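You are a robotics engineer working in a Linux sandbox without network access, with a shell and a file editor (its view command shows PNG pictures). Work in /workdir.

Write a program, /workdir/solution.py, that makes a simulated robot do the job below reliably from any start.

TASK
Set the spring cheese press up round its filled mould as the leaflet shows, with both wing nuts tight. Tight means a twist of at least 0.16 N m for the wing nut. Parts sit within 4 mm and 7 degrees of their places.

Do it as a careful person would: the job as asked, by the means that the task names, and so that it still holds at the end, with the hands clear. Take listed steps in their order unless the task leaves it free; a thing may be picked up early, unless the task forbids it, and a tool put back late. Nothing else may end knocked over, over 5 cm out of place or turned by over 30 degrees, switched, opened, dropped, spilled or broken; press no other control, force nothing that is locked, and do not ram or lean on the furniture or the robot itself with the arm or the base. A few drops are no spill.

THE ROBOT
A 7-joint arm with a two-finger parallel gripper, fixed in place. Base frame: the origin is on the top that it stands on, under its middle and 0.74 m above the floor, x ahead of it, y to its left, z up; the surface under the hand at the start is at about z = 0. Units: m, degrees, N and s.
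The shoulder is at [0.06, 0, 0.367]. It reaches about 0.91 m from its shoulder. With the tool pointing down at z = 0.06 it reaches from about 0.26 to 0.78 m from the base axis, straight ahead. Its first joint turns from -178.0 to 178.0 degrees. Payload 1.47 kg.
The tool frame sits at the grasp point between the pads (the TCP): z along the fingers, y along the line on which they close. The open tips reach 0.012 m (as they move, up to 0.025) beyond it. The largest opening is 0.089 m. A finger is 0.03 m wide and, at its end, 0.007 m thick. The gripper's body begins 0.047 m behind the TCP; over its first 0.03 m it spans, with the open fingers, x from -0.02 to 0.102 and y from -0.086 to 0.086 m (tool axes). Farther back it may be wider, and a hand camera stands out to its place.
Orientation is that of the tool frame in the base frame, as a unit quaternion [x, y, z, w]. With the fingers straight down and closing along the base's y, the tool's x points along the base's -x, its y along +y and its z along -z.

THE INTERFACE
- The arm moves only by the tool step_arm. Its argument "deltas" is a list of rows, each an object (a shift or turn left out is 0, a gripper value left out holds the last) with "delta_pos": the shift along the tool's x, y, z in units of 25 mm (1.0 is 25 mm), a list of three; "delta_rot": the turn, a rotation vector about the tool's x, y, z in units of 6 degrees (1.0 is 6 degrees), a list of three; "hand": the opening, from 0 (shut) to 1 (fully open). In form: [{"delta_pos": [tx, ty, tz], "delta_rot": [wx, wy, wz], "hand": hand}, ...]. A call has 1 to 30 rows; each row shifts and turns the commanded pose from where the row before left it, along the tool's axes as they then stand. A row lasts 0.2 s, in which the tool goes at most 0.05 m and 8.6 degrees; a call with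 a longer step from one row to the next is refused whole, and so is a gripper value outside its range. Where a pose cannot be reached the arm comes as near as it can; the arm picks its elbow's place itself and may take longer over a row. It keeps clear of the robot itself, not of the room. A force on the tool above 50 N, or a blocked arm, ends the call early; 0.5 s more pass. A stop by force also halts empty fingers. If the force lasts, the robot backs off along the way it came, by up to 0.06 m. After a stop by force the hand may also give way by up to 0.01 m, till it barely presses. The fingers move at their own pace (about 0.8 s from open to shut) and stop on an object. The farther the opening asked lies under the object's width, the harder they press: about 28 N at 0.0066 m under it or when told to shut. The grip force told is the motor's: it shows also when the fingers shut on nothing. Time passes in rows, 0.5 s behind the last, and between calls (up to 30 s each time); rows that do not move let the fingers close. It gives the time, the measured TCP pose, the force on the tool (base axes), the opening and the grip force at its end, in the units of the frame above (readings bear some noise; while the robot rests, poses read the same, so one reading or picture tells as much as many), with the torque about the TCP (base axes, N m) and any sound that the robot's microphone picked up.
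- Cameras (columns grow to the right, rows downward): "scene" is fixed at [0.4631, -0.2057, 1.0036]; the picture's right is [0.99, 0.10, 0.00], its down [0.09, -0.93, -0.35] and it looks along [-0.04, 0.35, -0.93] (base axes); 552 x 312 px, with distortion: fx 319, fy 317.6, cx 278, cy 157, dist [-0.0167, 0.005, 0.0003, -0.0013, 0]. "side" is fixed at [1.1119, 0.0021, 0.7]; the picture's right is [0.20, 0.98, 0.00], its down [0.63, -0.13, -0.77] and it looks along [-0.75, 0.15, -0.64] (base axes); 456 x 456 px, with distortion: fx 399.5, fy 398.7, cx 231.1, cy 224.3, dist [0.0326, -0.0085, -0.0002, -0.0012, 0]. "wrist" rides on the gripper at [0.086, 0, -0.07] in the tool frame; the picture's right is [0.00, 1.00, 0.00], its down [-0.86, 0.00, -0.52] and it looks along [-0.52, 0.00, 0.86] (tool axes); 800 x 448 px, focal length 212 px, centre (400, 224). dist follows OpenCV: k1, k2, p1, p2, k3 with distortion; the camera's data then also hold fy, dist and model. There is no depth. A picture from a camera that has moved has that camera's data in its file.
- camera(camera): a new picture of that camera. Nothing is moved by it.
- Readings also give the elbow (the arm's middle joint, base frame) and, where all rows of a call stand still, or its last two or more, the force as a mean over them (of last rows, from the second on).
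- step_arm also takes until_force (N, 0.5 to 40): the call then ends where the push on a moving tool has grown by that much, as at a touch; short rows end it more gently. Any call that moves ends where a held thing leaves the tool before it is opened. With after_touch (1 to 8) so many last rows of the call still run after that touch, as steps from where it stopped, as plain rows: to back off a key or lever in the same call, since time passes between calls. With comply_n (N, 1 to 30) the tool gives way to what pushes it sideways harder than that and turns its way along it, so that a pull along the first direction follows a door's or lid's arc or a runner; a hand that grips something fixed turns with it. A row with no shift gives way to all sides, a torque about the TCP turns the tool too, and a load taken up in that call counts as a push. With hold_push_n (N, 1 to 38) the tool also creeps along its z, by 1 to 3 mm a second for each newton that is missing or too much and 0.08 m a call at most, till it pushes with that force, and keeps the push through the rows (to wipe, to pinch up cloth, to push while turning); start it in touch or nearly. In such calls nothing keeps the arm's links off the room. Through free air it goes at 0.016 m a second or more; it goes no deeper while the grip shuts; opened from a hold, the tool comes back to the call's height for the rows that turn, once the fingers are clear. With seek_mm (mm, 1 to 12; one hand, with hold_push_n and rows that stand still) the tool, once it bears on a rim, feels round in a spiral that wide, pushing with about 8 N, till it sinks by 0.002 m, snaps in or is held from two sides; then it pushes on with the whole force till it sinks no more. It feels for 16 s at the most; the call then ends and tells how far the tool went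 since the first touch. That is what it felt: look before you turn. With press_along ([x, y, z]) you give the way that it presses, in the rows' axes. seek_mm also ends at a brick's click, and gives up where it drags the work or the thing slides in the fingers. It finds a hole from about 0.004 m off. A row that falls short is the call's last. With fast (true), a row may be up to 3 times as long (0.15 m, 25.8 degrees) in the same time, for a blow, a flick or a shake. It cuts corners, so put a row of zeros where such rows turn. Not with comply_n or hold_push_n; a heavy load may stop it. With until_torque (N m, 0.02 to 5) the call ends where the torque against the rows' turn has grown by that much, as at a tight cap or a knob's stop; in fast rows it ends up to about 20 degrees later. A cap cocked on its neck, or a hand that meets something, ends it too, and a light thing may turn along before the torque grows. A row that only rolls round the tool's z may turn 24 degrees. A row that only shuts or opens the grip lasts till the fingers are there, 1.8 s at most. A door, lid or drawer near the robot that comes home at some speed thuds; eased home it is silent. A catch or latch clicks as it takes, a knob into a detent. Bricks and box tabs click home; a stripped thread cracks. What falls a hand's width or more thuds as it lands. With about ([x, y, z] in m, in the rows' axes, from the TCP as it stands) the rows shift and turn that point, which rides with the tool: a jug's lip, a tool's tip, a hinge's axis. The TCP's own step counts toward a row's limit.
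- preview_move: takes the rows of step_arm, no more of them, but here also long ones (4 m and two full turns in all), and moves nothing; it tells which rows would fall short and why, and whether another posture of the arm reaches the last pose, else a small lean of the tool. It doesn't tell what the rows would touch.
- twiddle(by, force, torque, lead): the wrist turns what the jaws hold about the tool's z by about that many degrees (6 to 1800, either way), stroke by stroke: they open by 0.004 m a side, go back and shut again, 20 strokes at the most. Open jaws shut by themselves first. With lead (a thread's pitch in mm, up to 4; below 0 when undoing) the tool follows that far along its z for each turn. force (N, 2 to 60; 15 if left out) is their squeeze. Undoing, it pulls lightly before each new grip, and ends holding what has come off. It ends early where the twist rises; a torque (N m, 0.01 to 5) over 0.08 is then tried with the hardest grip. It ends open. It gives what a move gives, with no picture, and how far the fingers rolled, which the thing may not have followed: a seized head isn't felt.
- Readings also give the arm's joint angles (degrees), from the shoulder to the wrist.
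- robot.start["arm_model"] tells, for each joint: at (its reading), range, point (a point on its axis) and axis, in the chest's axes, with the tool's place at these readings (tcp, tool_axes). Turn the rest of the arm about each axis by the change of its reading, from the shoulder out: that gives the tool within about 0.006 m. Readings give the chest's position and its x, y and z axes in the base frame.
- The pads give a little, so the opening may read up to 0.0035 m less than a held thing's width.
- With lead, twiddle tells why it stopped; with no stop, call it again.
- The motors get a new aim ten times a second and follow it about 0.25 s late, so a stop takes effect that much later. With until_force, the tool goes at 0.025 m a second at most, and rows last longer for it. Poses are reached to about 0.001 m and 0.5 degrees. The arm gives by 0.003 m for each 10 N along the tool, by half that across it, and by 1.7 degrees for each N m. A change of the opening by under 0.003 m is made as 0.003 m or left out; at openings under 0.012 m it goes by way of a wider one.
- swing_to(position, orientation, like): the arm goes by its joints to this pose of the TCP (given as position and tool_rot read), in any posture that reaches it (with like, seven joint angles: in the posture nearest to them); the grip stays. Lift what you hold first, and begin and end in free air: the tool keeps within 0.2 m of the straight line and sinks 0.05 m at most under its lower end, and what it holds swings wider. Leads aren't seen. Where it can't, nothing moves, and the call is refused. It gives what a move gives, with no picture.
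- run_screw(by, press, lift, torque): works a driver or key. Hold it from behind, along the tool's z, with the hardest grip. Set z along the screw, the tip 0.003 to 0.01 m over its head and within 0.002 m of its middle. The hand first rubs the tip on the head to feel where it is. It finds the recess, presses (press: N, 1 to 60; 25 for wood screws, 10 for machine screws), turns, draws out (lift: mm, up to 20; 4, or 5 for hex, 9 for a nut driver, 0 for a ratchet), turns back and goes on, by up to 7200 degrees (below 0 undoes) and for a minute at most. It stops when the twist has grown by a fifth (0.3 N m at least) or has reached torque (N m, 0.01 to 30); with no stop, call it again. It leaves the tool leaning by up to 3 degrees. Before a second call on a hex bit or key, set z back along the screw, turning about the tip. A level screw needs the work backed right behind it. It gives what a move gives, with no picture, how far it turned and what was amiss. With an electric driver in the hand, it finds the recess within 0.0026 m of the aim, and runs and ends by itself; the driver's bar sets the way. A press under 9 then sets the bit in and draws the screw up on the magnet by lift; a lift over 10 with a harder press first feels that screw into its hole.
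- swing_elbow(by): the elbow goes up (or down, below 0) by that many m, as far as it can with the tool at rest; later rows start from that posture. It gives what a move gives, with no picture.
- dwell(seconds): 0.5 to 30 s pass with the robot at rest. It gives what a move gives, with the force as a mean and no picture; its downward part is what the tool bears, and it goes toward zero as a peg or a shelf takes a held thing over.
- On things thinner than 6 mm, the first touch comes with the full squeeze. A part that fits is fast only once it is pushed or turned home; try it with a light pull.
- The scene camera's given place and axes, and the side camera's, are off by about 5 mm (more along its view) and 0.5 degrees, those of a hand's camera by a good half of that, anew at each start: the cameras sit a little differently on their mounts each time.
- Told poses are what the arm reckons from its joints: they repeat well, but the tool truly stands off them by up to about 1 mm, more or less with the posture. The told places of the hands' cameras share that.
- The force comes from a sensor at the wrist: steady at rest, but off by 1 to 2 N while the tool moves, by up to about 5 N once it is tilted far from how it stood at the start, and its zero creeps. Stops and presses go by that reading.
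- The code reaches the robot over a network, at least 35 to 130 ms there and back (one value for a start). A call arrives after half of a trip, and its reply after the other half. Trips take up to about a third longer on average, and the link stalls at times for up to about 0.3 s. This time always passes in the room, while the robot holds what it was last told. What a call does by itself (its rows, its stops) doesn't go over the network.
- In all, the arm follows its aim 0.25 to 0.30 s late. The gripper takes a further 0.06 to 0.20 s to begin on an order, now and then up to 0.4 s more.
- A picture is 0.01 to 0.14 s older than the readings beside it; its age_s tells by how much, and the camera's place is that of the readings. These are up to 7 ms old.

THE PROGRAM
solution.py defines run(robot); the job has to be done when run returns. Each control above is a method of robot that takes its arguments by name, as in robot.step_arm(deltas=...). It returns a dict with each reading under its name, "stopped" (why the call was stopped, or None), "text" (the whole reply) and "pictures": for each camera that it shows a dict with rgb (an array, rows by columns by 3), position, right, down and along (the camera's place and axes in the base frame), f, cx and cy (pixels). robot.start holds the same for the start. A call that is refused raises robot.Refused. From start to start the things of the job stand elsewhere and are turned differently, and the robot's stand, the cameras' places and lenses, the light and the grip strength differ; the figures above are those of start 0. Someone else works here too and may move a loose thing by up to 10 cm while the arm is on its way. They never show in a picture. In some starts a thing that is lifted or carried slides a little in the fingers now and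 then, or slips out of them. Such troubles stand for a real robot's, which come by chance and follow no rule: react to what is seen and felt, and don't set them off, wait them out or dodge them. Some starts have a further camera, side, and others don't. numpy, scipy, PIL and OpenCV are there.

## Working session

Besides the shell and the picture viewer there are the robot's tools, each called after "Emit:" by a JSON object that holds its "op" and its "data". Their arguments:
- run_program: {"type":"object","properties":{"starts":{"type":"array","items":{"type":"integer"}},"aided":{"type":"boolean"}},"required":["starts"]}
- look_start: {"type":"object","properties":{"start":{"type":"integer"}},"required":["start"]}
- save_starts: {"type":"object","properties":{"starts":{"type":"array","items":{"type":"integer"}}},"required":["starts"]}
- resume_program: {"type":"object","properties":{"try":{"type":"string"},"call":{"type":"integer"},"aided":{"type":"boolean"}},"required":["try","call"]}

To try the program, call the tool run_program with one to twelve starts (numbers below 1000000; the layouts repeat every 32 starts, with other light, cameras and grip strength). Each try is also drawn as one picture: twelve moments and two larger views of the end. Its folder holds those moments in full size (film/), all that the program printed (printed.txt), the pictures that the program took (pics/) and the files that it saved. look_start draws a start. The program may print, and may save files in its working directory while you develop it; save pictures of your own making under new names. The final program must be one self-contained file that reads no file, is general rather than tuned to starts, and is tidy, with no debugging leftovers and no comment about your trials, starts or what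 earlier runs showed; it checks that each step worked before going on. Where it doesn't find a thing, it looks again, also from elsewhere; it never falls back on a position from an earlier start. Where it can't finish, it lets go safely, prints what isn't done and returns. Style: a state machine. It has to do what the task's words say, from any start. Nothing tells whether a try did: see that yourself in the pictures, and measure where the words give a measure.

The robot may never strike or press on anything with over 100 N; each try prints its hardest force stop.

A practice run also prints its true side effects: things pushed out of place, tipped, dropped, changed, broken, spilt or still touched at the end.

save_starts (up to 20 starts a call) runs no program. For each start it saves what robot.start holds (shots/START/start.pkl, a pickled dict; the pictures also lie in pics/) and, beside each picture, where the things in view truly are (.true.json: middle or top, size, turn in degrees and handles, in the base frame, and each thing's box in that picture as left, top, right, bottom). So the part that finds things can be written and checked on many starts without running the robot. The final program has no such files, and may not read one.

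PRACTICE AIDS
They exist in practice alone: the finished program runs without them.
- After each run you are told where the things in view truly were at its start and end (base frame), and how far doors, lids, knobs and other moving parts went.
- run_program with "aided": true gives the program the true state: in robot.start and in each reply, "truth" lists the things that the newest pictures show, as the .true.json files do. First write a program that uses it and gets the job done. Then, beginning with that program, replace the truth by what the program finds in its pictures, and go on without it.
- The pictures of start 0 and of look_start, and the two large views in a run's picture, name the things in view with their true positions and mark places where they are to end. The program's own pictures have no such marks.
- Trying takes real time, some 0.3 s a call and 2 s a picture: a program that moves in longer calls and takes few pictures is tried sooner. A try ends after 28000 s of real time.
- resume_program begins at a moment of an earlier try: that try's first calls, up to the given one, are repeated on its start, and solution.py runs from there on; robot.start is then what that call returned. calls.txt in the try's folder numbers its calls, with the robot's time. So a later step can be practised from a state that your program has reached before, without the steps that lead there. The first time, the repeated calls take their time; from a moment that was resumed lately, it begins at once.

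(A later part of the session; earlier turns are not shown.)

View /tmp/sheet.png

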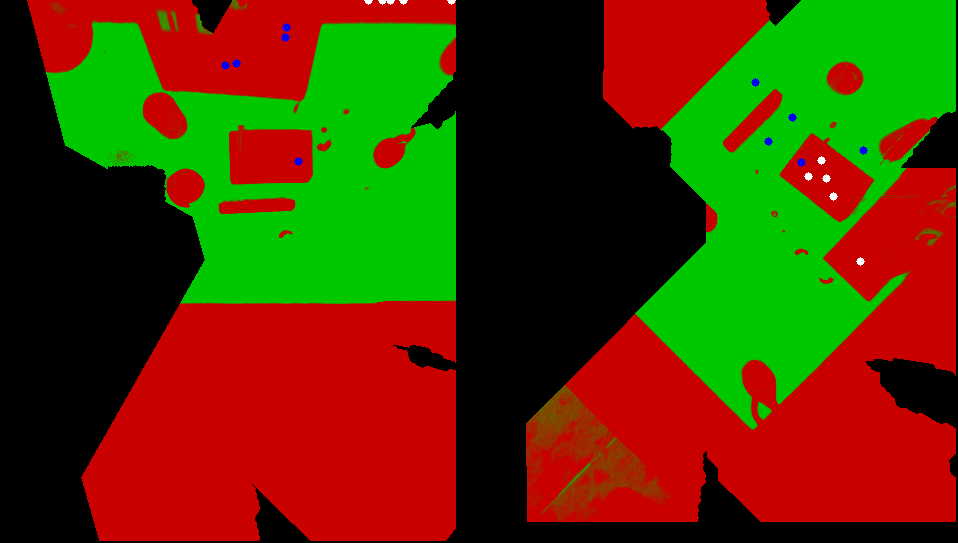

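```bash
cd /workdir && ls && ls src dev && wc -l src/* && cat build.sh
```

```text
__pycache__
build.sh
dev
pics
runs
shots
solution.py
src
start0
dev:
coil2.py
common.py
core.py
crop.py
ed.py
h.py
kin.py
layouts.py
mc.py
mount_016_start1.npy
mount_016_start10.npy
mount_016_start6.npy
mount_018_start12.npy
mount_018_start2.npy
mount_018_start21.npy
mount_018_start3.npy
mount_018_start5.npy
mount_018_start7.npy
mount_018_start8.npy
mount_018_start9.npy
mounts.pkl
moved.py
par.sh
rep.py
s0.png
s1.png
sheet.py
show.py
slips.py
summ.py
survclear.py
survclear2.py
t1.py
t10.py
t11.py
t12.py
t13.py
t14.py
t2.py
t3.py
t4.py
t5.py
t6.py
t7.py
t8.py
t9.py
truth.py
v.png
v2.png
v3.png
vis.py

src:
a_geo.py
b_arm.py
c1_shapes.py
c2_view.py
c3_eyes.py
d_job.py
x_debug.py
  365 src/a_geo.py
  220 src/b_arm.py
  155 src/c1_shapes.py
  209 src/c2_view.py
  238 src/c3_eyes.py
  434 src/d_job.py
   58 src/x_debug.py
 1679 total
#!/bin/bash
cd /workdir
ALL="src/a_geo.py src/b_arm.py src/c1_shapes.py src/c2_view.py src/c3_eyes.py src/d_job.py"
case $1 in
 debug) cat $ALL src/x_debug.py > solution.py;;
 final) cat $ALL | grep -v '^ *trace(' > solution.py;;
esac
python3 -m py_compile solution.py
```

```bash
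cd /workdir && cat src/a_geo.py src/b_arm.py
```

```text
"""Sets a spring cheese press up round its mould and tightens both wing nuts.

Every part is found with the hand's camera, by fitting a model of its shape to the pictures. Grasps and arm
postures are chosen against a model of the obstacles. A state machine (Job) works through the leaflet's steps,
checks each one, and fetches a part again if it was moved or has slipped.
"""
import itertools
from dataclasses import dataclass, field

import cv2
import numpy as np
from scipy import ndimage, optimize, spatial
from scipy.spatial.transform import Rotation

MM = 1e-3
UP = np.array([0.0, 0.0, 1.0])
FLAT = np.array([1.0, 1.0, 0.0])


class Setback(Exception):
    """A step did not work; it may be tried again."""


# ---------------------------------------------------------------- geometry

def rot(vector):
    return cv2.Rodrigues(np.asarray(vector, float))[0]


def rotvec(R):
    return Rotation.from_matrix(R).as_rotvec()


def spin(degrees):
    return rot(UP * np.radians(degrees))


def level(degrees):
    return spin(degrees)[:, 0]


def heading(vector):
    return np.degrees(np.arctan2(vector[1], vector[0]))


def wrap(degrees, period=360):
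    return (degrees + period / 2) % period - period / 2


def apart(a, b):
    return float(np.hypot(a[0] - b[0], a[1] - b[1]))


def down(yaw, tilt=0):
    """Tool axes: x heads for yaw, and the fingers lean from straight down toward x by tilt."""
    return spin(yaw) @ np.diag([1.0, -1.0, -1.0]) @ rot([0, np.radians(tilt), 0])


@dataclass
class Pose:
    p: np.ndarray
    R: np.ndarray = field(default_factory=lambda: np.eye(3))

    def __matmul__(self, other):
        return Pose(self(other.p), self.R @ other.R)

    def __call__(self, points):
        return np.asarray(points) @ self.R.T + self.p

    def inverse(self):
        return Pose(-self.p @ self.R, self.R.T)

    def shifted(self, shift):
        return Pose(self.p + shift, self.R)

    def turned(self, turn, about):
        return Pose(about + turn @ (self.p - about), turn @ self.R)

    @property
    def yaw(self):
        return heading(self.R[:, 0])

    @property
    def lean(self):
        return np.degrees(np.arccos(np.clip(self.R[2, 2], -1, 1)))


# ---------------------------------------------------------------- the press

@dataclass(frozen=True)
class Kind:
    """A part's size. Its frame lies in the middle of its underside, with z up and x along its length."""
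    name: str
    length: float
    width: float
    height: float
    held_width: float = 0    # of the place where the jaws take it
    opening: float = 0       # of the jaws on their way to it
    tips_at: float = 0       # height of the finger tips on it
    mouth: float = 0         # height at which it meets what it is fitted to
    seat: float = 0          # height of its underside in the finished press

    @property
    def is_round(self):
        return self.length == self.width


BASE = Kind("base", 0.230, 0.144, 0.032)
DISH = Kind("drip dish", 0.108, 0.108, 0.020, 0.005, 0.024, 0.009, 0.042, 0.032)
MOULD = Kind("mould", 0.084, 0.084, 0.072, 0.084, 0.089, 0.040, 0.041, 0.035)
FOLLOWER = Kind("follower", 0.076, 0.076, 0.044, 0.034, 0.052, 0.024, 0.107, 0.081)
BAR = Kind("cross bar", 0.216, 0.030, 0.018, 0.030, 0.048, 0.005, 0.193, 0.125)
SPRING = Kind("spring", 0.015, 0.015, 0.028, 0.015, 0.032, 0.006, 0.193, 0.143)
COLLAR = Kind("collar", 0.024, 0.024, 0.009, 0.024, 0.040, 0.0015, 0.193, 0.171)
NUT = Kind("wing nut", 0.042, 0.016, 0.021, 0.016, 0.034, 0.003, 0.193, 0.188)
LEAFLET = Kind("leaflet", 0.420, 0.193, 0.265)

ROD_AT, ROD_RADIUS, ROD_TOP = 0.088, 0.004, 0.193
PEG_AT = 0.043
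PITCH = 1.25 * MM
KNOB_RADIUS, DISC_HEIGHT = 0.017, 0.012
LEAFLET_RUN = 0.165


def resting(kind, spot, yaw, lying=False):
    """The pose of a part that stands or lies on the table with its middle over a spot."""
    pose = Pose(spot * FLAT, spin(yaw))
    return pose @ Pose(np.array([0, kind.height, kind.width]) / 2, rot([np.pi / 2, 0, 0])) if lying else pose


def ways_to_rest(kind, spot):
    """Poses that a small part may have at a spot, in steps of 45 degrees."""
    standing = range(0, 45 if kind.is_round else 180, 45)
    lying = range(0, {NUT: 360, SPRING: 180}.get(kind, 0), 45)
    return [resting(kind, spot, yaw) for yaw in standing] + [resting(kind, spot, yaw, lying=True) for yaw in lying]


@dataclass(eq=False)
class Part:
    kind: Kind
    pose: Pose = None
    rod: int = 0             # -1 or 1 for a part that goes on one rod
    at_press: Pose = None    # where it last was, once it has been brought to the press
    fitted: bool = False
    tight: bool = False
    turned: float = 0        # degrees by which a nut has been run down

    @property
    def upright(self):
        return self.pose.lean < 20

    @property
    def middle(self):
        return self.pose(UP * self.kind.height / 2)

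    @property
    def on_table(self):
        return self.middle[2] < max(self.kind.height, 0.02)

    def at_rest(self):
        """The nearest pose in which the part rests on the table."""
        yaw = self.pose.yaw if self.pose.lean < 45 else heading(self.pose.R[:, 2]) + 90
        return resting(self.kind, self.middle, yaw, lying=self.pose.lean >= 45)

    def hull(self):
        """Points round the part's bottom and top, in its own frame."""
        kind = self.kind
        if kind.is_round:
            angles = np.linspace(0, 2 * np.pi, 16, endpoint=False)
            outline = np.c_[np.cos(angles), np.sin(angles)] * kind.width / 2
        else:
            outline = np.array([(x * kind.length, y * kind.width) for x in np.linspace(-0.5, 0.5, 11) for y in (-0.5, 0.5)])
        top = outline * (2 * KNOB_RADIUS / kind.width if kind is FOLLOWER else 1)
        return np.vstack([np.c_[outline, np.zeros(len(outline))], np.c_[top, np.full(len(top), kind.height)]])

    def solids(self):
        kind, pose = self.kind, self.pose
        top = pose(self.hull())[:, 2].max()
        if not self.upright:
            size = max(kind.length, kind.height) / 2
            return [post(self.middle, size, top)]
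        if kind is BASE:
            return [slab(pose, kind.length, kind.width, top)] + \
                [post(pose([side * ROD_AT, 0, 0]), ROD_RADIUS, ROD_TOP) for side in (-1, 1)] + \
                [post(pose([x * PEG_AT, y * PEG_AT, 0]), 0.003, 0.041) for x in (-1, 1) for y in (-1, 1)]
        if kind is FOLLOWER:
            return [post(pose.p, kind.width / 2, pose.p[2] + DISC_HEIGHT), post(pose.p, KNOB_RADIUS, top)]
        return [post(pose.p, kind.width / 2, top) if kind.is_round else slab(pose, kind.length, kind.width, top)]


# ---------------------------------------------------------------- obstacles

def post(at, radius, top):
    return at[0], at[1], 0, 0, 0, radius, top


def slab(pose, length, width, top):
    return pose.p[0], pose.p[1], np.radians(pose.yaw), length / 2, width / 2, 0, top


STAND_PLATE = slab(Pose(np.array([0.003, 0.045, 0])), 0.266, 0.340, 0.100)
STAND_POST = post((-0.09, 0.17), 0.045, 1.0)
ARM_FOOT = post((0.06, 0), 0.065, 0.45)
LINK_OBSTACLES = (STAND_PLATE, post((-0.09, 0.17), 0.005, 1.0))    # the robot itself gives the post its berth
LAST_AZIMUTH = 85         # the forearm is clear of the post up to here


def gaps(solids, points):
    """Distance of each point from the nearest solid. A solid is a rounded box that rises from the table."""
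    x, y, yaw, a, b, radius, top = np.array(solids).T
    dx, dy = points[..., :1] - x, points[..., 1:2] - y
    u = np.abs(dx * np.cos(yaw) + dy * np.sin(yaw)) - a
    v = np.abs(dy * np.cos(yaw) - dx * np.sin(yaw)) - b
    beside = np.hypot(np.maximum(u, 0), np.maximum(v, 0)) + np.minimum(np.maximum(u, v), 0) - radius
    above = points[..., 2:] - top
    outside = np.hypot(np.maximum(beside, 0), np.maximum(above, 0))
    return (outside + np.minimum(np.maximum(beside, above), 0)).min(-1)


class World:
    """Where things are believed to be."""

    def __init__(self):
        self.base, self.leaflet = Part(BASE), Part(LEAFLET)
        self.steps = [Part(kind) for kind in (DISH, MOULD, FOLLOWER, BAR)] + \
            [Part(kind, rod=rod) for kind in (SPRING, COLLAR, NUT) for rod in (1, -1)]
        self.mould, self.nuts = self.steps[1], self.steps[-2:]
        self.bare_spots = np.zeros((0, 4))    # places on the table, each with the radius that is clear of unknown things

    def known(self, but=()):
        return [part for part in [self.base] + self.steps if part.pose is not None and part not in but]

    def seat(self, part):
        if part.kind is FOLLOWER and self.mould.fitted:
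            return self.mould.pose @ Pose(UP * (FOLLOWER.seat - MOULD.seat))
        return self.base.pose @ Pose(np.array([part.rod * ROD_AT, 0, part.kind.seat]))

    def seated(self, part):
        """Whether a part is in its place; a nut may be anywhere on its way down the thread."""
        seat = self.seat(part)
        above = part.pose.p[2] - seat.p[2]
        return apart(part.pose.p, seat.p) < 3.3 * MM and part.pose.lean < 6 and (-13 if part.kind is NUT else -4) * MM < above < 4 * MM

    def place(self, part, pose):
        """Notes a part's pose; what is fitted to the base goes with it."""
        if part is self.base and part.pose is not None:
            for other in self.steps:
                if other.fitted:
                    other.pose = pose @ part.pose.inverse() @ other.pose
        part.pose = pose

    def room(self, balls, but=(), fixed=(STAND_PLATE, STAND_POST, ARM_FOOT)):
        """The least distance of balls (..., n, 4) from everything on the table."""
        points = balls[..., :3]
        gap = gaps([solid for part in self.known(but) for solid in part.solids()] + list(fixed), points)
        pose = self.leaflet.pose
        if pose is not None:
            slope = np.array([0, -LEAFLET.height, LEAFLET_RUN]) / np.hypot(LEAFLET.height, LEAFLET_RUN)
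            face = (pose.inverse()(points) + [0, LEAFLET.width / 2, 0]) @ slope
            card = gaps([slab(pose, LEAFLET.length, LEAFLET.width, LEAFLET.height)], points)
            wall = gaps([slab(pose @ Pose(np.array([0, 0.62, 0])), 3, 1, 2)], points)
            gap = np.minimum(gap, np.minimum(np.maximum(card, face), wall))
        return (gap - balls[..., 3]).min(-1)


# ---------------------------------------------------------------- the robot's shape

FULL_OPENING = 0.089
PAD_HALF = 0.015


def tip_reach(opening):
    return np.interp(opening, [0, 0.022, 0.045, 0.067, 0.089], [0.0242, 0.025, 0.0233, 0.019, 0.012])


def finger_balls(opening):
    tip, pad = tip_reach(opening), opening / 2
    rows = [(0.0115, pad + 0.0035, tip - 0.0035, 0.0035), (0.010, pad + 0.005, tip - 0.015, 0.005),
            (0.009, pad + 0.007, tip - 0.030, 0.007), (0.007, pad + 0.011, tip - 0.046, 0.011),
            (0.006, pad + 0.026, tip - 0.061, 0.013), (0.006, 0.046 + 0.31 * opening, -0.068, 0.014)]
    return np.array([(i * x, side * y, z, r) for x, y, z, r in rows for i in (-1, 0, 1) for side in (-1, 1)])


PALM_BALLS = np.array(
    [(x, y, -0.055, 0.008) for x in (-0.013, 0, 0.013) for y in np.linspace(-0.042, 0.042, 7)] +
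    [(0, y, z, r) for y in (-0.026, 0, 0.026) for z, r in ((-0.078, 0.028), (-0.100, 0.031))] +
    [(0, y, -0.128, 0.039) for y in (-0.015, 0.015)] +
    [(0, 0, z, 0.046) for z in np.linspace(-0.16, -0.26, 5)] +
    [(-0.040, y, z, 0.018) for y in (-0.010, 0.010) for z in (-0.098, -0.122)] +
    [(0.086, 0, -0.072, 0.021), (0.066, 0, -0.092, 0.011), (0.048, 0, -0.108, 0.011),
     (0, 0.048, -0.162, 0.014)])


def carried(balls, pose):
    return np.c_[pose(balls[:, :3]), balls[:, 3]]


class Kinematics:
    """The arm's chain of joints; angles are in radians."""
    TURN_SCALE = 0.3

    def __init__(self, start):
        model, chest = start["arm_model"], np.array(start["chest position"])
        self.at, self.limits = np.radians(model["at"]), np.radians(model["range"])
        self.points = np.array(model["point"]) + chest
        self.axes = np.array(model["axis"]) / np.linalg.norm(model["axis"], axis=1)[:, None]
        self.tool = Pose(np.array(model["tcp"]) + chest, Rotation.from_matrix(np.transpose(model["tool_axes"])).as_matrix())
        self.shoulder = self.points[1]

    def azimuth(self, point):
        return heading(point - self.shoulder)

    def around(self, azimuth, radius, height):
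        return self.shoulder * FLAT + radius * level(azimuth) + UP * height

    def chain(self, q):
        link, points, axes = Pose(np.zeros(3)), [], []
        for point, axis, change in zip(self.points, self.axes, q - self.at):
            points.append(link(point))
            axes.append(link.R @ axis)
            turn = rot(axis * change)
            link = link @ Pose(point - turn @ point, turn)
        return link @ self.tool, np.array(points), np.array(axes)

    def forward(self, q):
        return self.chain(q)[0]

    def link_balls(self, q):
        _, points, axes = self.chain(q)
        elbow, wrist = points[3], points[5]
        balls = [(*(wrist - axes[4] * back), 0.055) for back in (0.06, 0.12, 0.18, 0.24, 0.30)]
        balls += [(*(wrist + axes[5] * side - axes[4] * back), 0.05) for side in (-0.05, 0, 0.05) for back in (0, 0.06)]
        return np.array(balls + [(*elbow, 0.085)])

    def toward(self, q, pose, weights=1.0):
        """One least-motion step toward a pose: new joints, the error before it, and the Jacobian."""
        now, points, axes = self.chain(q)
        error = np.r_[pose.p - now.p, self.TURN_SCALE * rotvec(pose.R @ now.R.T)]
        J = np.vstack([np.cross(axes, now.p - points).T, self.TURN_SCALE * axes.T]) * weights
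        step = weights * (J.T @ np.linalg.solve(J @ J.T + 2e-5 * np.eye(6), error))
        step *= min(1, 0.4 / (np.abs(step).max() + 1e-9))
        low, high = np.minimum(self.limits[:, 0] + 0.06, q), np.maximum(self.limits[:, 1] - 0.06, q)
        return np.clip(q + step, low, high), np.linalg.norm(error), J

    def solve(self, pose, elbow=0):
        """Joints that reach the pose with the third joint at elbow degrees, or None."""
        azimuth = self.azimuth(pose.p)
        roll = wrap(azimuth - heading(np.cross(UP, pose.R[:, 1])))
        q = np.radians(np.clip([azimuth - 0.8 * elbow, 25, elbow, 115, 0, 40, roll], -170, 170))
        for _ in range(40):
            q, error, _ = self.toward(q, pose, np.array([1, 1, 0, 1, 0.5, 1, 1]))
            if error < 0.3 * MM:
                return q
        return None

    def glide(self, q, shift):
        """Joints after a straight shift as the robot makes it (None if out of reach), and how freely it goes."""
        start, freedom = self.forward(q), 1.0
        for part in np.linspace(0, 1, 2 + int(np.linalg.norm(shift) / 0.02)):
            for _ in range(3):
                q, error, J = self.toward(q, start.shifted(shift * part))
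            if error > MM:
                return None, 0
            freedom = min(freedom, np.linalg.svd(J, compute_uv=False)[-1])
        return q, freedom


# ---------------------------------------------------------------- moving

class Arm:
    """The robot's controls, in terms of poses in the base frame."""

    def __init__(self, robot):
        self.robot, self.kin = robot, Kinematics(robot.start)
        self.read(robot.start)
        self.aim = self.pose

    def read(self, reply):
        self.pose = Pose(np.array(reply["position"], float), Rotation.from_quat(reply["tool_rot"]).as_matrix())
        self.q = np.radians(reply["joint angles"])
        self.force, self.torque = np.array(reply["wrist_force"]), np.array(reply["torque"])
        self.width, self.stopped = reply["width"], reply["stopped"]

    def follow(self, poses, **options):
        """Goes through the poses, one a row. Returns whether it got to the last one."""
        for first in range(0, len(poses), 30):
            rows = []
            for pose in poses[first:first + 30]:
                step, self.aim = self.aim.inverse() @ pose, pose
                rows.append({"delta_pos": (step.p / 0.025).tolist(), "delta_rot": (np.degrees(rotvec(step.R)) / 6).tolist()})
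            self.read(self.robot.step_arm(deltas=rows, **options))
            if self.stopped or "hold_push_n" in options or "comply_n" in options:
                self.aim = self.pose
            if self.stopped:
                return False
        return np.linalg.norm(self.pose.p - self.aim.p) < 4 * MM

    def move(self, goal, pace=0.03, **options):
        """Goes straight to a pose, by pace metres a row at the most."""
        start, turn = self.aim, rotvec(goal.R @ self.aim.R.T)
        count = int(max(np.linalg.norm(goal.p - start.p) / pace, np.degrees(np.linalg.norm(turn)) / 6)) + 1
        parts = np.arange(1, count + 1) / count
        return self.follow([Pose(start.p + (goal.p - start.p) * t, rot(turn * t) @ start.R) for t in parts], **options)

    def shift(self, shift, pace=0.03, **options):
        return self.move(self.aim.shifted(shift), pace, **options)

    def twist(self, degrees, about, pace=22, **options):
        """Turns clockwise round the upright line through a point."""
        count = int(abs(degrees) / pace) + 1
        parts = np.arange(1, count + 1) / count
        return self.follow([self.aim.turned(spin(-degrees * t), about) for t in parts], **options)

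    def swing(self, q, goal=None):
        """Goes by the joints to a posture, in legs short enough to stay on the direct way."""
        start = self.q
        legs = int(np.abs(q - start)[:6].max() / np.radians(45)) + 1
        for leg in range(1, legs + 1):
            posture = start + (q - start) * leg / legs
            pose = goal if goal is not None and leg == legs else self.kin.forward(posture)
            self.read(self.robot.swing_to(position=pose.p.tolist(), like=np.degrees(posture).tolist(),
                                          orientation=Rotation.from_matrix(pose.R).as_quat().tolist()))
            self.aim = self.pose if self.stopped else pose
            if self.stopped:
                raise Setback(self.stopped)

    def set_jaws(self, opening):
        self.read(self.robot.step_arm(deltas=[{"hand": float(np.clip(opening / FULL_OPENING, 0, 1))}]))

    def rest(self):
        self.read(self.robot.dwell(seconds=0.5))

    def picture(self):
        return self.robot.camera(camera="wrist")["pictures"]["wrist"]


# ---------------------------------------------------------------- planning

@dataclass
class Option:
    """A pose that the hand might take, and the way to it."""
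    pose: Pose
    opening: float
    cost: float = 0.0
    width: float = 0.0       # of the part between the jaws
    rise: float = 0.10       # the hand comes down to the pose from this far above it
    above: np.ndarray = None  # the joints up there


def pinch(yaw, tilt, point, width, most_rise):
    """The tool pose for a grip over a point, with the lowest corner of the finger tips at the point's height.

    Tilted tips slope up from that corner; over the point they are no more than most_rise higher."""
    slope = np.sin(np.radians(abs(tilt)))
    inset = min(PAD_HALF, most_rise / max(slope, 1e-6))
    R = down(yaw, tilt)
    return Pose(point + UP * inset * slope + R[:, 0] * np.sign(tilt) * (PAD_HALF - inset) - R[:, 2] * tip_reach(width), R)


class Planner:
    TILTS = (0, -10, 10, -20, 20, -30, 30, 38, -40, 46, -50, 55)
    LEAST_ROOM, GOOD_ROOM = 3 * MM, 20 * MM

    def __init__(self, kin, world):
        self.kin, self.world = kin, world
        self.random = np.random.default_rng(0)
        self.variety = 0         # after setbacks, costs are blurred and narrower ways are taken, so that other options get a turn

    def grasps(self, part):
        """Ways to take a part from the table."""
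        kind, pose, options = part.kind, part.pose, []

        def add(yaw, tilt, point, width, opening, most_rise, cost=0.0):
            options.append(Option(pinch(yaw, tilt, point, width, most_rise), opening, cost + abs(tilt) / 10, width))
            if opening > width + 0.012:
                options.append(Option(options[-1].pose, width + 0.009, options[-1].cost + 2, width))

        for tilt in self.TILTS:
            if not part.upright:
                axis = heading(pose.R[:, 2])
                for yaw in (axis, axis + 180):
                    add(yaw, tilt, pose(UP * 0.016) * FLAT, kind.length, kind.length + 0.016, 2 * MM)
                    add(yaw + 90, tilt, part.middle * FLAT, kind.height, kind.height + 0.018, 6 * MM, 1 + abs(tilt) / 10)
                continue
            for yaw in range(0, 360, 15) if kind.is_round else (pose.yaw, pose.yaw + 180):
                places = [(0, 0)]
                if kind is DISH:
                    places = [(side * (DISH.width / 2 - 1.5 * MM) * level(yaw + 90), 0) for side in (-1, 1)]
                if kind is BAR:
                    places = [(along * pose.R[:, 0], abs(along) / 0.015) for along in (0, -0.03, 0.03, -0.055, 0.055)]
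                for aside, cost in places:
                    add(yaw, tilt, pose.p + UP * kind.tips_at + aside, kind.held_width, kind.opening, min(5 * MM, kind.height / 4), cost)
        return options

    def righting_grasps(self, part):
        """Ways to take a lying part so that a tilt of the hand stands it up, with the fingers clear of its underside."""
        kind, axis = part.kind, part.pose.R[:, 2]
        tilts, along = ((0,), 0.025) if kind is NUT else ((-20, -25), 0.022)
        options = []
        for tilt in tilts:
            R = down(heading(axis), tilt)
            tips = part.pose(UP * along) * FLAT + UP * PAD_HALF * np.sin(np.radians(-tilt))
            options.append(Option(Pose(tips - R[:, 2] * tip_reach(kind.length), R), kind.length + 0.012, width=kind.length))
        return options

    def placings(self, part, hold, seat, yaws):
        """Ways to bring a held part to a seat; hold is its pose in the tool frame."""
        kind = part.kind
        rise = max(kind.mouth, ROD_TOP if kind in (DISH, MOULD) else 0) + 0.03 - kind.seat
        opening = min(kind.held_width + 0.012, FULL_OPENING)
        return [Option((seat @ hold.inverse()).turned(spin(yaw), seat.p), opening, rise=rise) for yaw in yaws]

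    def rank(self, options, part=None, but=()):
        """Drops options that bring the hand too near to something, and sorts the rest by cost."""
        fingers = np.array([carried(finger_balls(option.opening), option.pose) for option in options])
        palms = np.array([carried(PALM_BALLS, option.pose) for option in options])
        over_table = (palms[..., 2] - palms[..., 3]).min(-1)
        room = np.minimum(self.world.room(fingers, [part, *but]), np.minimum(self.world.room(palms, but) - 3 * MM, over_table))
        for option, gap in zip(options, room):
            option.cost += max(0, self.GOOD_ROOM - gap) / (4 * MM) + self.variety * self.random.random()
        return sorted((option for option, gap in zip(options, room) if gap > self.LEAST_ROOM), key=lambda option: option.cost)

    def posture(self, option):
        """Finds the arm's posture for an option. Returns its added cost, which is infinite if there is none."""
        least = np.inf
        for elbow in (0, 60, -60) if np.linalg.norm(option.pose(-0.247 * UP) - self.kin.shoulder) < 0.725 else ():
            q = self.kin.solve(option.pose, elbow) if least > 2.5 else None
            if q is None:
                continue
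            above, freedom = self.kin.glide(q, UP * option.rise)
            if freedom < (0.06 if q[3] > np.pi / 2 else 0.025):
                continue
            links = np.array([self.kin.link_balls(q), self.kin.link_balls(above)])
            room = min(self.world.room(links, fixed=LINK_OBSTACLES).min(), (links[..., 2] - links[..., 3]).min())
            berth = (gaps([STAND_POST], links[:, -1, :3]) - links[:, -1, 3]).min()
            cost = abs(elbow) / 40 + 0.1 / freedom + 2 * (max(abs(q[6]), abs(above[6])) / np.radians(160)) ** 4 + max(0, 4 - berth / 0.01)
            if room > 0.012 and berth > 0 and cost < least:
                option.above, least = above, cost
        return least

    def best(self, options, part=None, but=(), suits=lambda option: True):
        chosen, least = None, np.inf
        for option in self.rank(options, part, but) if options else ():
            if option.cost + 1 > least:
                break
            extra = self.posture(option)
            if option.cost + extra < least and suits(option):
                chosen, least = option, option.cost + extra
        return chosen

    def room_along(self, postures, balls, but):
        """The least room that the hand (balls, in the tool frame) and the arm have on a way through joint space."""
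        hands, links = [], []
        for a, b in zip(postures, postures[1:]):
            for t in np.linspace(0, 1, 2 + int(np.abs(b - a).max() / np.radians(2))):
                hands.append(carried(balls, self.kin.forward(a + (b - a) * t)))
                links.append(self.kin.link_balls(a + (b - a) * t))
        hands, links = np.array(hands), np.array(links)
        over_table = min((group[..., 2] - group[..., 3]).min() for group in (hands, links))
        return min(self.world.room(hands, but).min(), self.world.room(links, but, LINK_OBSTACLES).min(), over_table)

    def route(self, q, goal, balls, but):
        """The lowest clear way from one posture to another: the rise at its start and end, and the postures between."""
        kin = self.kin
        ends = [kin.forward(q), kin.forward(goal)]
        routes = []
        for height in (0, 0.14, 0.20, 0.26, 0.30, 0.34):
            rises = [max(0, height - end.p[2]) for end in ends]
            (first, _), (last, _) = kin.glide(q, UP * rises[0]), kin.glide(goal, UP * rises[1])
            if first is None or last is None:
                continue
            lofts = []
            for end in ends:
                azimuth = min(kin.azimuth(end.p), LAST_AZIMUTH)
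                yaw = heading(np.cross(UP, end.R[:, 1]))
                lofts.append(kin.solve(Pose(kin.around(azimuth, 0.42, 0.36), down(yaw))))
            for middle in ([], lofts):
                if all(posture is not None for posture in middle):
                    room = self.room_along([first, *middle, last], balls, but)
                    routes.append((room, rises, middle + [last]))
                    if room > 0.025:
                        return routes[-1][1:]
        if routes and max(route[0] for route in routes) > max(1, 8 - 3 * self.variety) * MM:
            return max(routes, key=lambda route: route[0])[1:]
        raise Setback("there is no clear way for the arm")
```

```bash
cd /workdir && cat src/c1_shapes.py src/c2_view.py
```

```text
# ---------------------------------------------------------------- shapes, as the camera sees them

ROUNDING = 0.2 * MM       # what a rounded corner takes off an outline


def line(a, b):
    """Points of an edge, each with the edge's direction: (n, 2, 3)."""
    a, b = np.array(a, float), np.array(b, float)
    length = np.linalg.norm(b - a)
    count = int(np.clip(length / (2.5 * MM), 2, 40))
    points = a + (b - a) * ((np.arange(count) + 0.5) / count)[:, None]
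    return np.stack([points, np.tile((b - a) / length, (count, 1))], 1)


def ring(radius, middle):
    angles = np.linspace(0, 2 * np.pi, int(np.clip(radius / (0.35 * MM), 14, 64)), endpoint=False)
    out = np.c_[np.cos(angles), np.sin(angles), 0 * angles]
    return np.stack([middle + radius * out, np.cross(UP, out)], 1)


class Body:
    """A convex piece of something; it hides what lies behind it."""

    def __init__(self, corners, edges=()):
        self.faces = np.unique(spatial.ConvexHull(corners).equations.round(6), axis=0)
        self.fixed_edges = list(edges)
        self.core = np.vstack([share * corners + (1 - share) * corners.mean(0) for share in (0.4, 0.7)])

    def edges(self, eye):
        return self.fixed_edges

    def hides(self, points, eye):
        height = points @ self.faces[:, :3].T + self.faces[:, 3] + 0.15 * MM
        climb = (eye - points) @ self.faces[:, :3].T
        crossing = -height / np.where(climb == 0, 1e-12, climb)
        return np.where(climb < 0, crossing, 0).max(1, initial=0) < np.where(climb >= 0, crossing, 1).min(1, initial=1)


class Drum(Body):
    """An upright cylinder with slightly rounded rims; marks are the radii of further circles on its top."""

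    def __init__(self, radius, bottom, top, at=(0, 0), marks=()):
        self.radius, self.ends = radius, np.array([(*at, bottom + ROUNDING), (*at, top - ROUNDING)], float)
        rings = [ring(radius - ROUNDING, end) for end in self.ends]
        super().__init__(np.vstack(rings)[::2, 0], rings + [ring(mark, self.ends[1]) for mark in marks])

    def edges(self, eye):
        toward = (eye - self.ends[0]) * FLAT
        turn = np.degrees(np.arccos(min(1, self.radius / np.linalg.norm(toward))))
        return self.fixed_edges + [line(*(self.ends + self.radius * level(heading(toward) + side * turn))) for side in (-1, 1)]


class Cup(Drum):
    """A drum with a wall 3 mm thick and an open top."""

    def __init__(self, kind):
        self.inner = kind.width / 2 - 3 * MM
        super().__init__(kind.width / 2, 0, kind.height, marks=[self.inner])

    def hides(self, points, eye):
        at_rim = points + (eye - points) * (self.ends[1, 2] - points[:, 2:]) / (eye[2] - points[:, 2:])
        in_sight = np.maximum(np.hypot(*points.T[:2]), np.hypot(*at_rim.T[:2])) < self.inner
        return super().hides(points, eye) & ~in_sight


class Coil(Drum):
    """The spring: a drum from afar; from near by, the sides of that drum and the wire of its two end turns."""
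    WIRE = 0.8 * MM

    def __init__(self):
        super().__init__(SPRING.width / 2 - 0.3 * MM, 0.3 * MM, SPRING.height - 0.3 * MM)
        turns = np.linspace(0, 7, 141)
        heights = np.interp(turns, [0, 1, 6, 7], [self.WIRE, 3 * MM, SPRING.height - 3 * MM, SPRING.height - self.WIRE])
        wire = np.array([(SPRING.width / 2 - self.WIRE) * level(360 * turn) + UP * z for turn, z in zip(turns, heights)])
        along = np.gradient(wire, axis=0)
        self.wire = np.stack([wire, along / np.linalg.norm(along, axis=1, keepdims=True)], 1)[np.abs(turns - 3.5) > 2.5]
        self.faces[:, 3] += 2 * MM    # one sees into the coil

    def edges(self, eye):
        if np.linalg.norm(eye) > 0.22:
            return super().edges(eye)
        points, along = self.wire.transpose(1, 0, 2)
        across = np.cross(along, eye - points)
        across *= self.WIRE / np.linalg.norm(across, axis=1, keepdims=True)
        return super().edges(eye)[-2:] + [np.stack([points + side * across, along], 1) for side in (-1, 1)]


def prism(outline, thickness, marks=()):
    """An outline in x and z, drawn out along y."""
    sides = [np.insert(np.array(outline, float), 1, side * thickness / 2, axis=1) for side in (-1, 1)]
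    edges = [line(a, b) for side in sides for a, b in zip(side, np.roll(side, 1, 0))] + [line(a, b) for a, b in zip(*sides)]
    return Body(np.vstack(sides), edges + list(marks))


def block(kind, rounding, marks=()):
    corners = [(x * (kind.length / 2 - rounding), z * (kind.height - rounding)) for x, z in ((-1, 0), (1, 0), (1, 1), (-1, 1))]
    return prism(corners, kind.width - 2 * rounding, marks)


def leaflet_face():
    corners = np.array([(x * LEAFLET.length / 2, up * LEAFLET_RUN - LEAFLET.width / 2, up * LEAFLET.height)
                        for x, up in ((-1, 0), (1, 0), (1, 1), (-1, 1))])
    return Body(np.vstack([corners, corners + [0, 2 * MM, 0]]), [line(a, b) for a, b in zip(corners, np.roll(corners, 1, 0))])


WING = np.array([(8, 2), (14, 4.5), (21, 16), (19, 21), (12, 20), (7, 12)]) * MM
SHAPES = {
    BASE: [block(BASE, 2 * ROUNDING)] + [Drum(ROD_RADIUS, 0.042, ROD_TOP - 0.5 * MM, (side * ROD_AT, 0)) for side in (-1, 1)],
    LEAFLET: [leaflet_face()],
    DISH: [Cup(DISH)],
    MOULD: [Cup(MOULD)],
    FOLLOWER: [Drum(0.038, 0, DISC_HEIGHT), Drum(KNOB_RADIUS, DISC_HEIGHT, FOLLOWER.height)],
    BAR: [block(BAR, ROUNDING / 2, [ring(4.6 * MM, [side * ROD_AT, 0, BAR.height]) for side in (-1, 1)])],
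    SPRING: [Coil()],
    COLLAR: [Drum(0.012, 0, COLLAR.height, marks=[4.6 * MM])],
    NUT: [Drum(0.008, 0, 0.012, marks=[4.3 * MM])] + [prism(WING * [side, 1], 4 * MM) for side in (-1, 1)],
}


def box(x, y, z):
    return Body(np.array([(a, b, c) for a in x for b in y for c in z]))


STAND_BODIES = [box((-0.135, 0.140), (-0.130, 0.220), (0.065, 0.105)), Drum(0.11, 0, 0.07), Drum(0.07, 0.1, 0.4, (0.06, 0)),
                Drum(0.035, 0.1, 1, (-0.09, 0.17))]


def finger_outline():
    """The outline of the fully open fingers, in the tool frame."""
    edges = (((15, 48, 11.2), (15, 51, 11.2)), ((15, 52.15, 10), (15, 52.15, -4)),
             ((11, 45.26, 12.5), (-11, 45.26, 12.5)), ((-16, 45.26, 10), (-16, 45.26, -16)))
    return np.vstack([line(*(np.array(edge) * [MM, side * MM, MM])) for edge in edges for side in (-1, 1)])


def hand_bodies(opening):
    """The gripper, in the tool frame."""
    tip, pad, bodies = tip_reach(opening), opening / 2, [box((-0.025, 0.022), (-0.05, 0.05), (-0.13, -0.044))]
    for side in (-1, 1):
        bodies.append(box((-0.0155, 0.0155), (side * pad, side * (pad + 0.008)), (tip - 0.06, tip + 0.5 * MM)))
        linkage = ((pad, tip - 0.016), (pad + 0.012, tip - 0.016), (pad + 0.024, tip - 0.044), (pad, tip - 0.06))
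        knuckle = ((pad, tip - 0.042), (pad + 0.024, tip - 0.040), (0.063 + 0.31 * opening, -0.064), (0.02, -0.064))
        bodies += [Body(np.array([(x, side * y, z) for x in (-0.016, 0.016) for y, z in part])) for part in (linkage, knuckle)]
    return bodies


def hidden(points, eye, things):
    """Which points lie behind one of the things, given as (pose, bodies)."""
    behind = np.zeros(len(points), bool)
    for pose, bodies in things:
        inward = pose.inverse()
        for body in bodies:
            behind |= body.hides(inward(points), inward(eye))
    return behind


# ---------------------------------------------------------------- pictures

def sample(image, pixels):
    pixels = np.asarray(pixels, np.float32)
    return cv2.remap(image, pixels.reshape(len(pixels), -1, 2), None, cv2.INTER_LINEAR).reshape(pixels.shape[:-1] + image.shape[2:])


def blur(image, sigma):
    return cv2.GaussianBlur(image, (0, 0), sigma)


def ramp(values, zero, one):
    return np.clip((values - zero) / (one - zero), 0, 1).astype(np.float32)


def surroundings(image):
    """The image without its small things."""
    coarse = ndimage.median_filter(cv2.resize(image, None, fx=0.25, fy=0.25, interpolation=cv2.INTER_AREA), 11)
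    return cv2.resize(coarse, image.shape[::-1])


@dataclass
class Calibration:
    mount: Pose = field(default_factory=lambda: Pose(np.zeros(3)))    # the camera's true pose in its told frame
    warmth: float = 0.0      # of the table's colour
    light: float = 0.0


class View:
    """A picture of the hand's camera."""

    def __init__(self, picture, tool, opening, calibration):
        axes = Rotation.from_matrix(np.transpose([picture["right"], picture["down"], picture["along"]])).as_matrix()
        self.told, self.calibration = Pose(np.array(picture["position"], float), axes), calibration
        self.focal, self.centre = picture["f"], np.array([picture["cx"], picture["cy"]]) - 0.5
        self.tool, self.in_the_way = tool, [(tool, hand_bodies(opening)), (Pose(np.zeros(3)), STAND_BODIES)]
        rgb = blur(picture["rgb"].astype(np.float32), 0.6)
        self.size = np.array(rgb.shape[1::-1])
        red, green, blue = np.log(rgb + 4).transpose(2, 0, 1)
        self.light, self.warmth = (red + green + blue) / 3, blur(red - (green + blue) / 2, 0.7)
        scale = 8 * (blur(rgb.mean(2), 6)[..., None] + 25)
        self.slopes = [cv2.Sobel(rgb, cv2.CV_32F, dx, 1 - dx) / scale for dx in (1, 0)]
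        self.likenesses = {}

    @property
    def camera(self):
        return self.told @ self.calibration.mount

    def project(self, points):
        local = self.camera.inverse()(points)
        return local[..., :2] / np.maximum(local[..., 2:], MM) * self.focal + self.centre

    def on_table(self, pixels):
        camera = self.camera
        rays = np.c_[(pixels - self.centre) / self.focal, np.ones(len(pixels))] @ camera.R.T
        return camera.p - rays * camera.p[2] / np.minimum(rays[:, 2:], -1e-3)

    def shows(self, points, things):
        framed = (np.abs(self.project(points) - self.size / 2) < self.size / 2 - 4).all(1)
        return framed & ~hidden(points, self.camera.p, self.in_the_way + things)

    def open_table(self, things):
        """An image that is 1 where nothing stands between the camera and the table."""
        pixels = np.dstack(np.meshgrid(*(np.arange(1.5, size, 4) for size in self.size)))
        covered = hidden(self.on_table(pixels.reshape(-1, 2)), self.camera.p, self.in_the_way + things)
        clear = cv2.erode(1 - covered.reshape(pixels.shape[:2]).astype(np.float32), np.ones((2, 2)))
        return cv2.resize(clear, self.light.shape[::-1])

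    def bare(self):
        """An image that is 1 where the colour is the table's, in light or shade."""
        return ramp(self.warmth - self.calibration.warmth, 0.19, 0.11) * ramp(self.light - self.calibration.light, 0.7, 0.5)

    def colour_match(self, kind):
        """An image that is 1 where the colour suits a kind of part."""
        warmer = self.warmth - self.calibration.warmth
        if kind in (BASE, FOLLOWER, BAR, NUT):
            return ramp(warmer, 0.25, 0.42)
        neutral = ramp(warmer, 0.52, 0.36)
        if kind is COLLAR:
            return neutral * ramp(warmer, 0.04, 0.12) * ramp(self.light - self.calibration.light, 0, -0.4)
        if kind is SPRING:
            sparkle = np.sqrt(blur((self.light - blur(self.light, 2)) ** 2, 2))
            return neutral * ramp(warmer, 0.04, 0.14) * ramp(sparkle, 0.03, 0.08)
        return neutral * (1 - self.bare())

    def likeness(self, kind):
        if kind not in self.likenesses:
            self.likenesses[kind] = self.colour_match(kind)
        return self.likenesses[kind]

    def edges(self, kind, pose, things):
        """The edge points of a part that show in this picture, in the part's frame."""
        edges = np.vstack([edge for body in SHAPES[kind] for edge in body.edges(pose.inverse()(self.camera.p))])
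        return edges[self.shows(pose(edges[:, 0]), [(pose, SHAPES[kind]), *things])]

    def normals(self, points, directions):
        """Where edge points lie in the picture, and the way across the edge there."""
        pixels = self.project(points)
        along = self.project(points + directions * 0.1 * MM) - pixels
        return pixels, along[..., ::-1] * [1, -1] / (np.linalg.norm(along, axis=-1, keepdims=True) + 1e-9)

    def contrast(self, pixels, normals):
        """How sharply the colour changes across an edge, and not along it."""
        dx, dy = (sample(slope, pixels) for slope in self.slopes)
        nx, ny = normals[..., :1].astype(np.float32), normals[..., 1:].astype(np.float32)
        across, along = np.linalg.norm(dx * nx + dy * ny, axis=-1), np.linalg.norm(dx * ny - dy * nx, axis=-1)
        return np.maximum(across - 0.5 * along, 0)


def belief(contrast):
    return contrast ** 2 / (contrast ** 2 + 0.04 ** 2)


class Fit:
    """Fits a part's edges to pictures.

    The part may shift along and turn about the axes of a frame, by about spread (three lengths, three angles)."""
    STEPS = np.arange(-4, 4.1, 0.5)

    def __init__(self, kind, prior, frame, spread, views, things):
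        self.kind, self.prior, self.frame, self.views, self.things = kind, prior, frame, views, things
        self.spread = np.r_[spread[:3], np.radians(spread[3:])]
        self.pose, self.quality = prior, 0.0

    def moved(self, changes):
        """Places and axes of the part after changes (m, 6), which are in units of the spread."""
        changes = changes * self.spread
        turns = Rotation.from_rotvec(changes[:, 3:] @ self.frame.R.T).as_matrix()
        return self.frame(changes[:, :3]) + turns @ (self.prior.p - self.frame.p), turns @ self.prior.R

    def posed(self, change):
        places, axes = self.moved(change[None])
        return Pose(places[0], axes[0])

    def seen(self, change):
        sights = [(view, view.edges(self.kind, self.posed(change), self.things)) for view in self.views]
        return [(view, edges) for view, edges in sights if len(edges) > 8]

    def drawn(self, view, edges, changes):
        places, axes = self.moved(changes)
        return view.normals(edges[:, 0] @ axes.transpose(0, 2, 1) + places[:, None], edges[:, 1] @ axes.transpose(0, 2, 1))

    def refine(self, change, sights):
        """Pulls the edge points to the nearest edges in the pictures. Returns the change and the share that met one."""
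        for reach in (2.5, 2, 1.5, 1.2, 1, 1):
            rows, misses, weights = [], [], []
            for view, edges in sights:
                pixels, normals = self.drawn(view, edges, change + np.vstack([np.zeros(6), 1e-3 * np.eye(6)]))
                rows.append(((pixels[1:] - pixels[0]) * normals[0]).sum(-1).T / 1e-3)
                across = normals[0][:, None]
                profile = view.contrast(pixels[0][:, None] + across * self.STEPS[:, None], across)
                left, here, right = profile[:, :-2], profile[:, 1:-1], profile[:, 2:]
                peaks = self.STEPS[1:-1] + 0.25 * (right - left) / np.maximum(2 * here - left - right, 1e-6)
                worth = ((here >= left) & (here > right)) * belief(here) / (1 + (peaks / reach) ** 2) ** 2
                best = np.arange(len(edges)), worth.argmax(1)
                misses.append(peaks[best] * (worth[best] > 0))
                weights.append(worth[best])
            J, miss, weight = np.vstack(rows), np.concatenate(misses), np.concatenate(weights)
            trust = weight * 150 / len(weight)
            change = change + np.linalg.solve(J.T * trust @ J + np.eye(6), J.T * trust @ miss - change)
        return change, weight.sum() / (len(weight) + 10)

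    def filled(self):
        """The share of the part's outline that is filled with its colour."""
        points = self.pose(np.vstack([body.core for body in SHAPES[self.kind][:1 if self.kind is BASE else None]]))
        shares = [sample(view.likeness(self.kind), view.project(points))[view.shows(points, self.things)] for view in self.views]
        return np.concatenate(shares + [[1]]).mean()

    def solve(self, tries):
        """Tries poses at random within the spread, and refines the best of them."""
        sights = self.seen(np.zeros(6))
        if not sights:
            return self
        changes = np.random.default_rng(0).normal(size=(tries, 6)) * np.linspace(0, 1.3, tries)[:, None] ** 0.5
        stride = 1 + sum(len(edges) for _, edges in sights) // 150
        scores = np.hstack([belief(view.contrast(*self.drawn(view, edges[::stride], changes))) for view, edges in sights]).mean(1)
        found = [self.refine(change, sights) for change in changes[[0, *np.argsort(-scores)[:1 + tries // 400]]]]
        change = max(found, key=lambda result: result[1] - 0.004 * result[0] @ result[0])[0]
        sights = self.seen(change)
        if sights:
            change, met = self.refine(change, sights)
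            self.pose = self.posed(change)
            self.quality = met * self.filled()
        return self


def best_fit(kind, prior, frame, spread, views, things, tries):
    """A fit that, in a single view of a spring, also tries where its wire ends."""
    fits = []
    for phase in range(0, 360, 45 if kind is SPRING and len(views) == 1 else 360):
        turn = Pose(np.zeros(3), spin(phase))
        fits.append(Fit(kind, prior @ turn, frame, spread, views, things).solve(tries))
        fits[-1].pose = fits[-1].pose @ turn.inverse()
    return max(fits, key=lambda fit: fit.quality)


class FingerFit(Fit):
    """Fits the open fingers, which tells how the camera is shifted on its mount."""

    def __init__(self, view):
        super().__init__(None, view.tool, view.tool, (3 * MM, 3 * MM, 3 * MM, 0.3, 0.3, 0.3), [view], [])

    def seen(self, change):
        return [(self.views[0], finger_outline())]

    def filled(self):
        return 1
```

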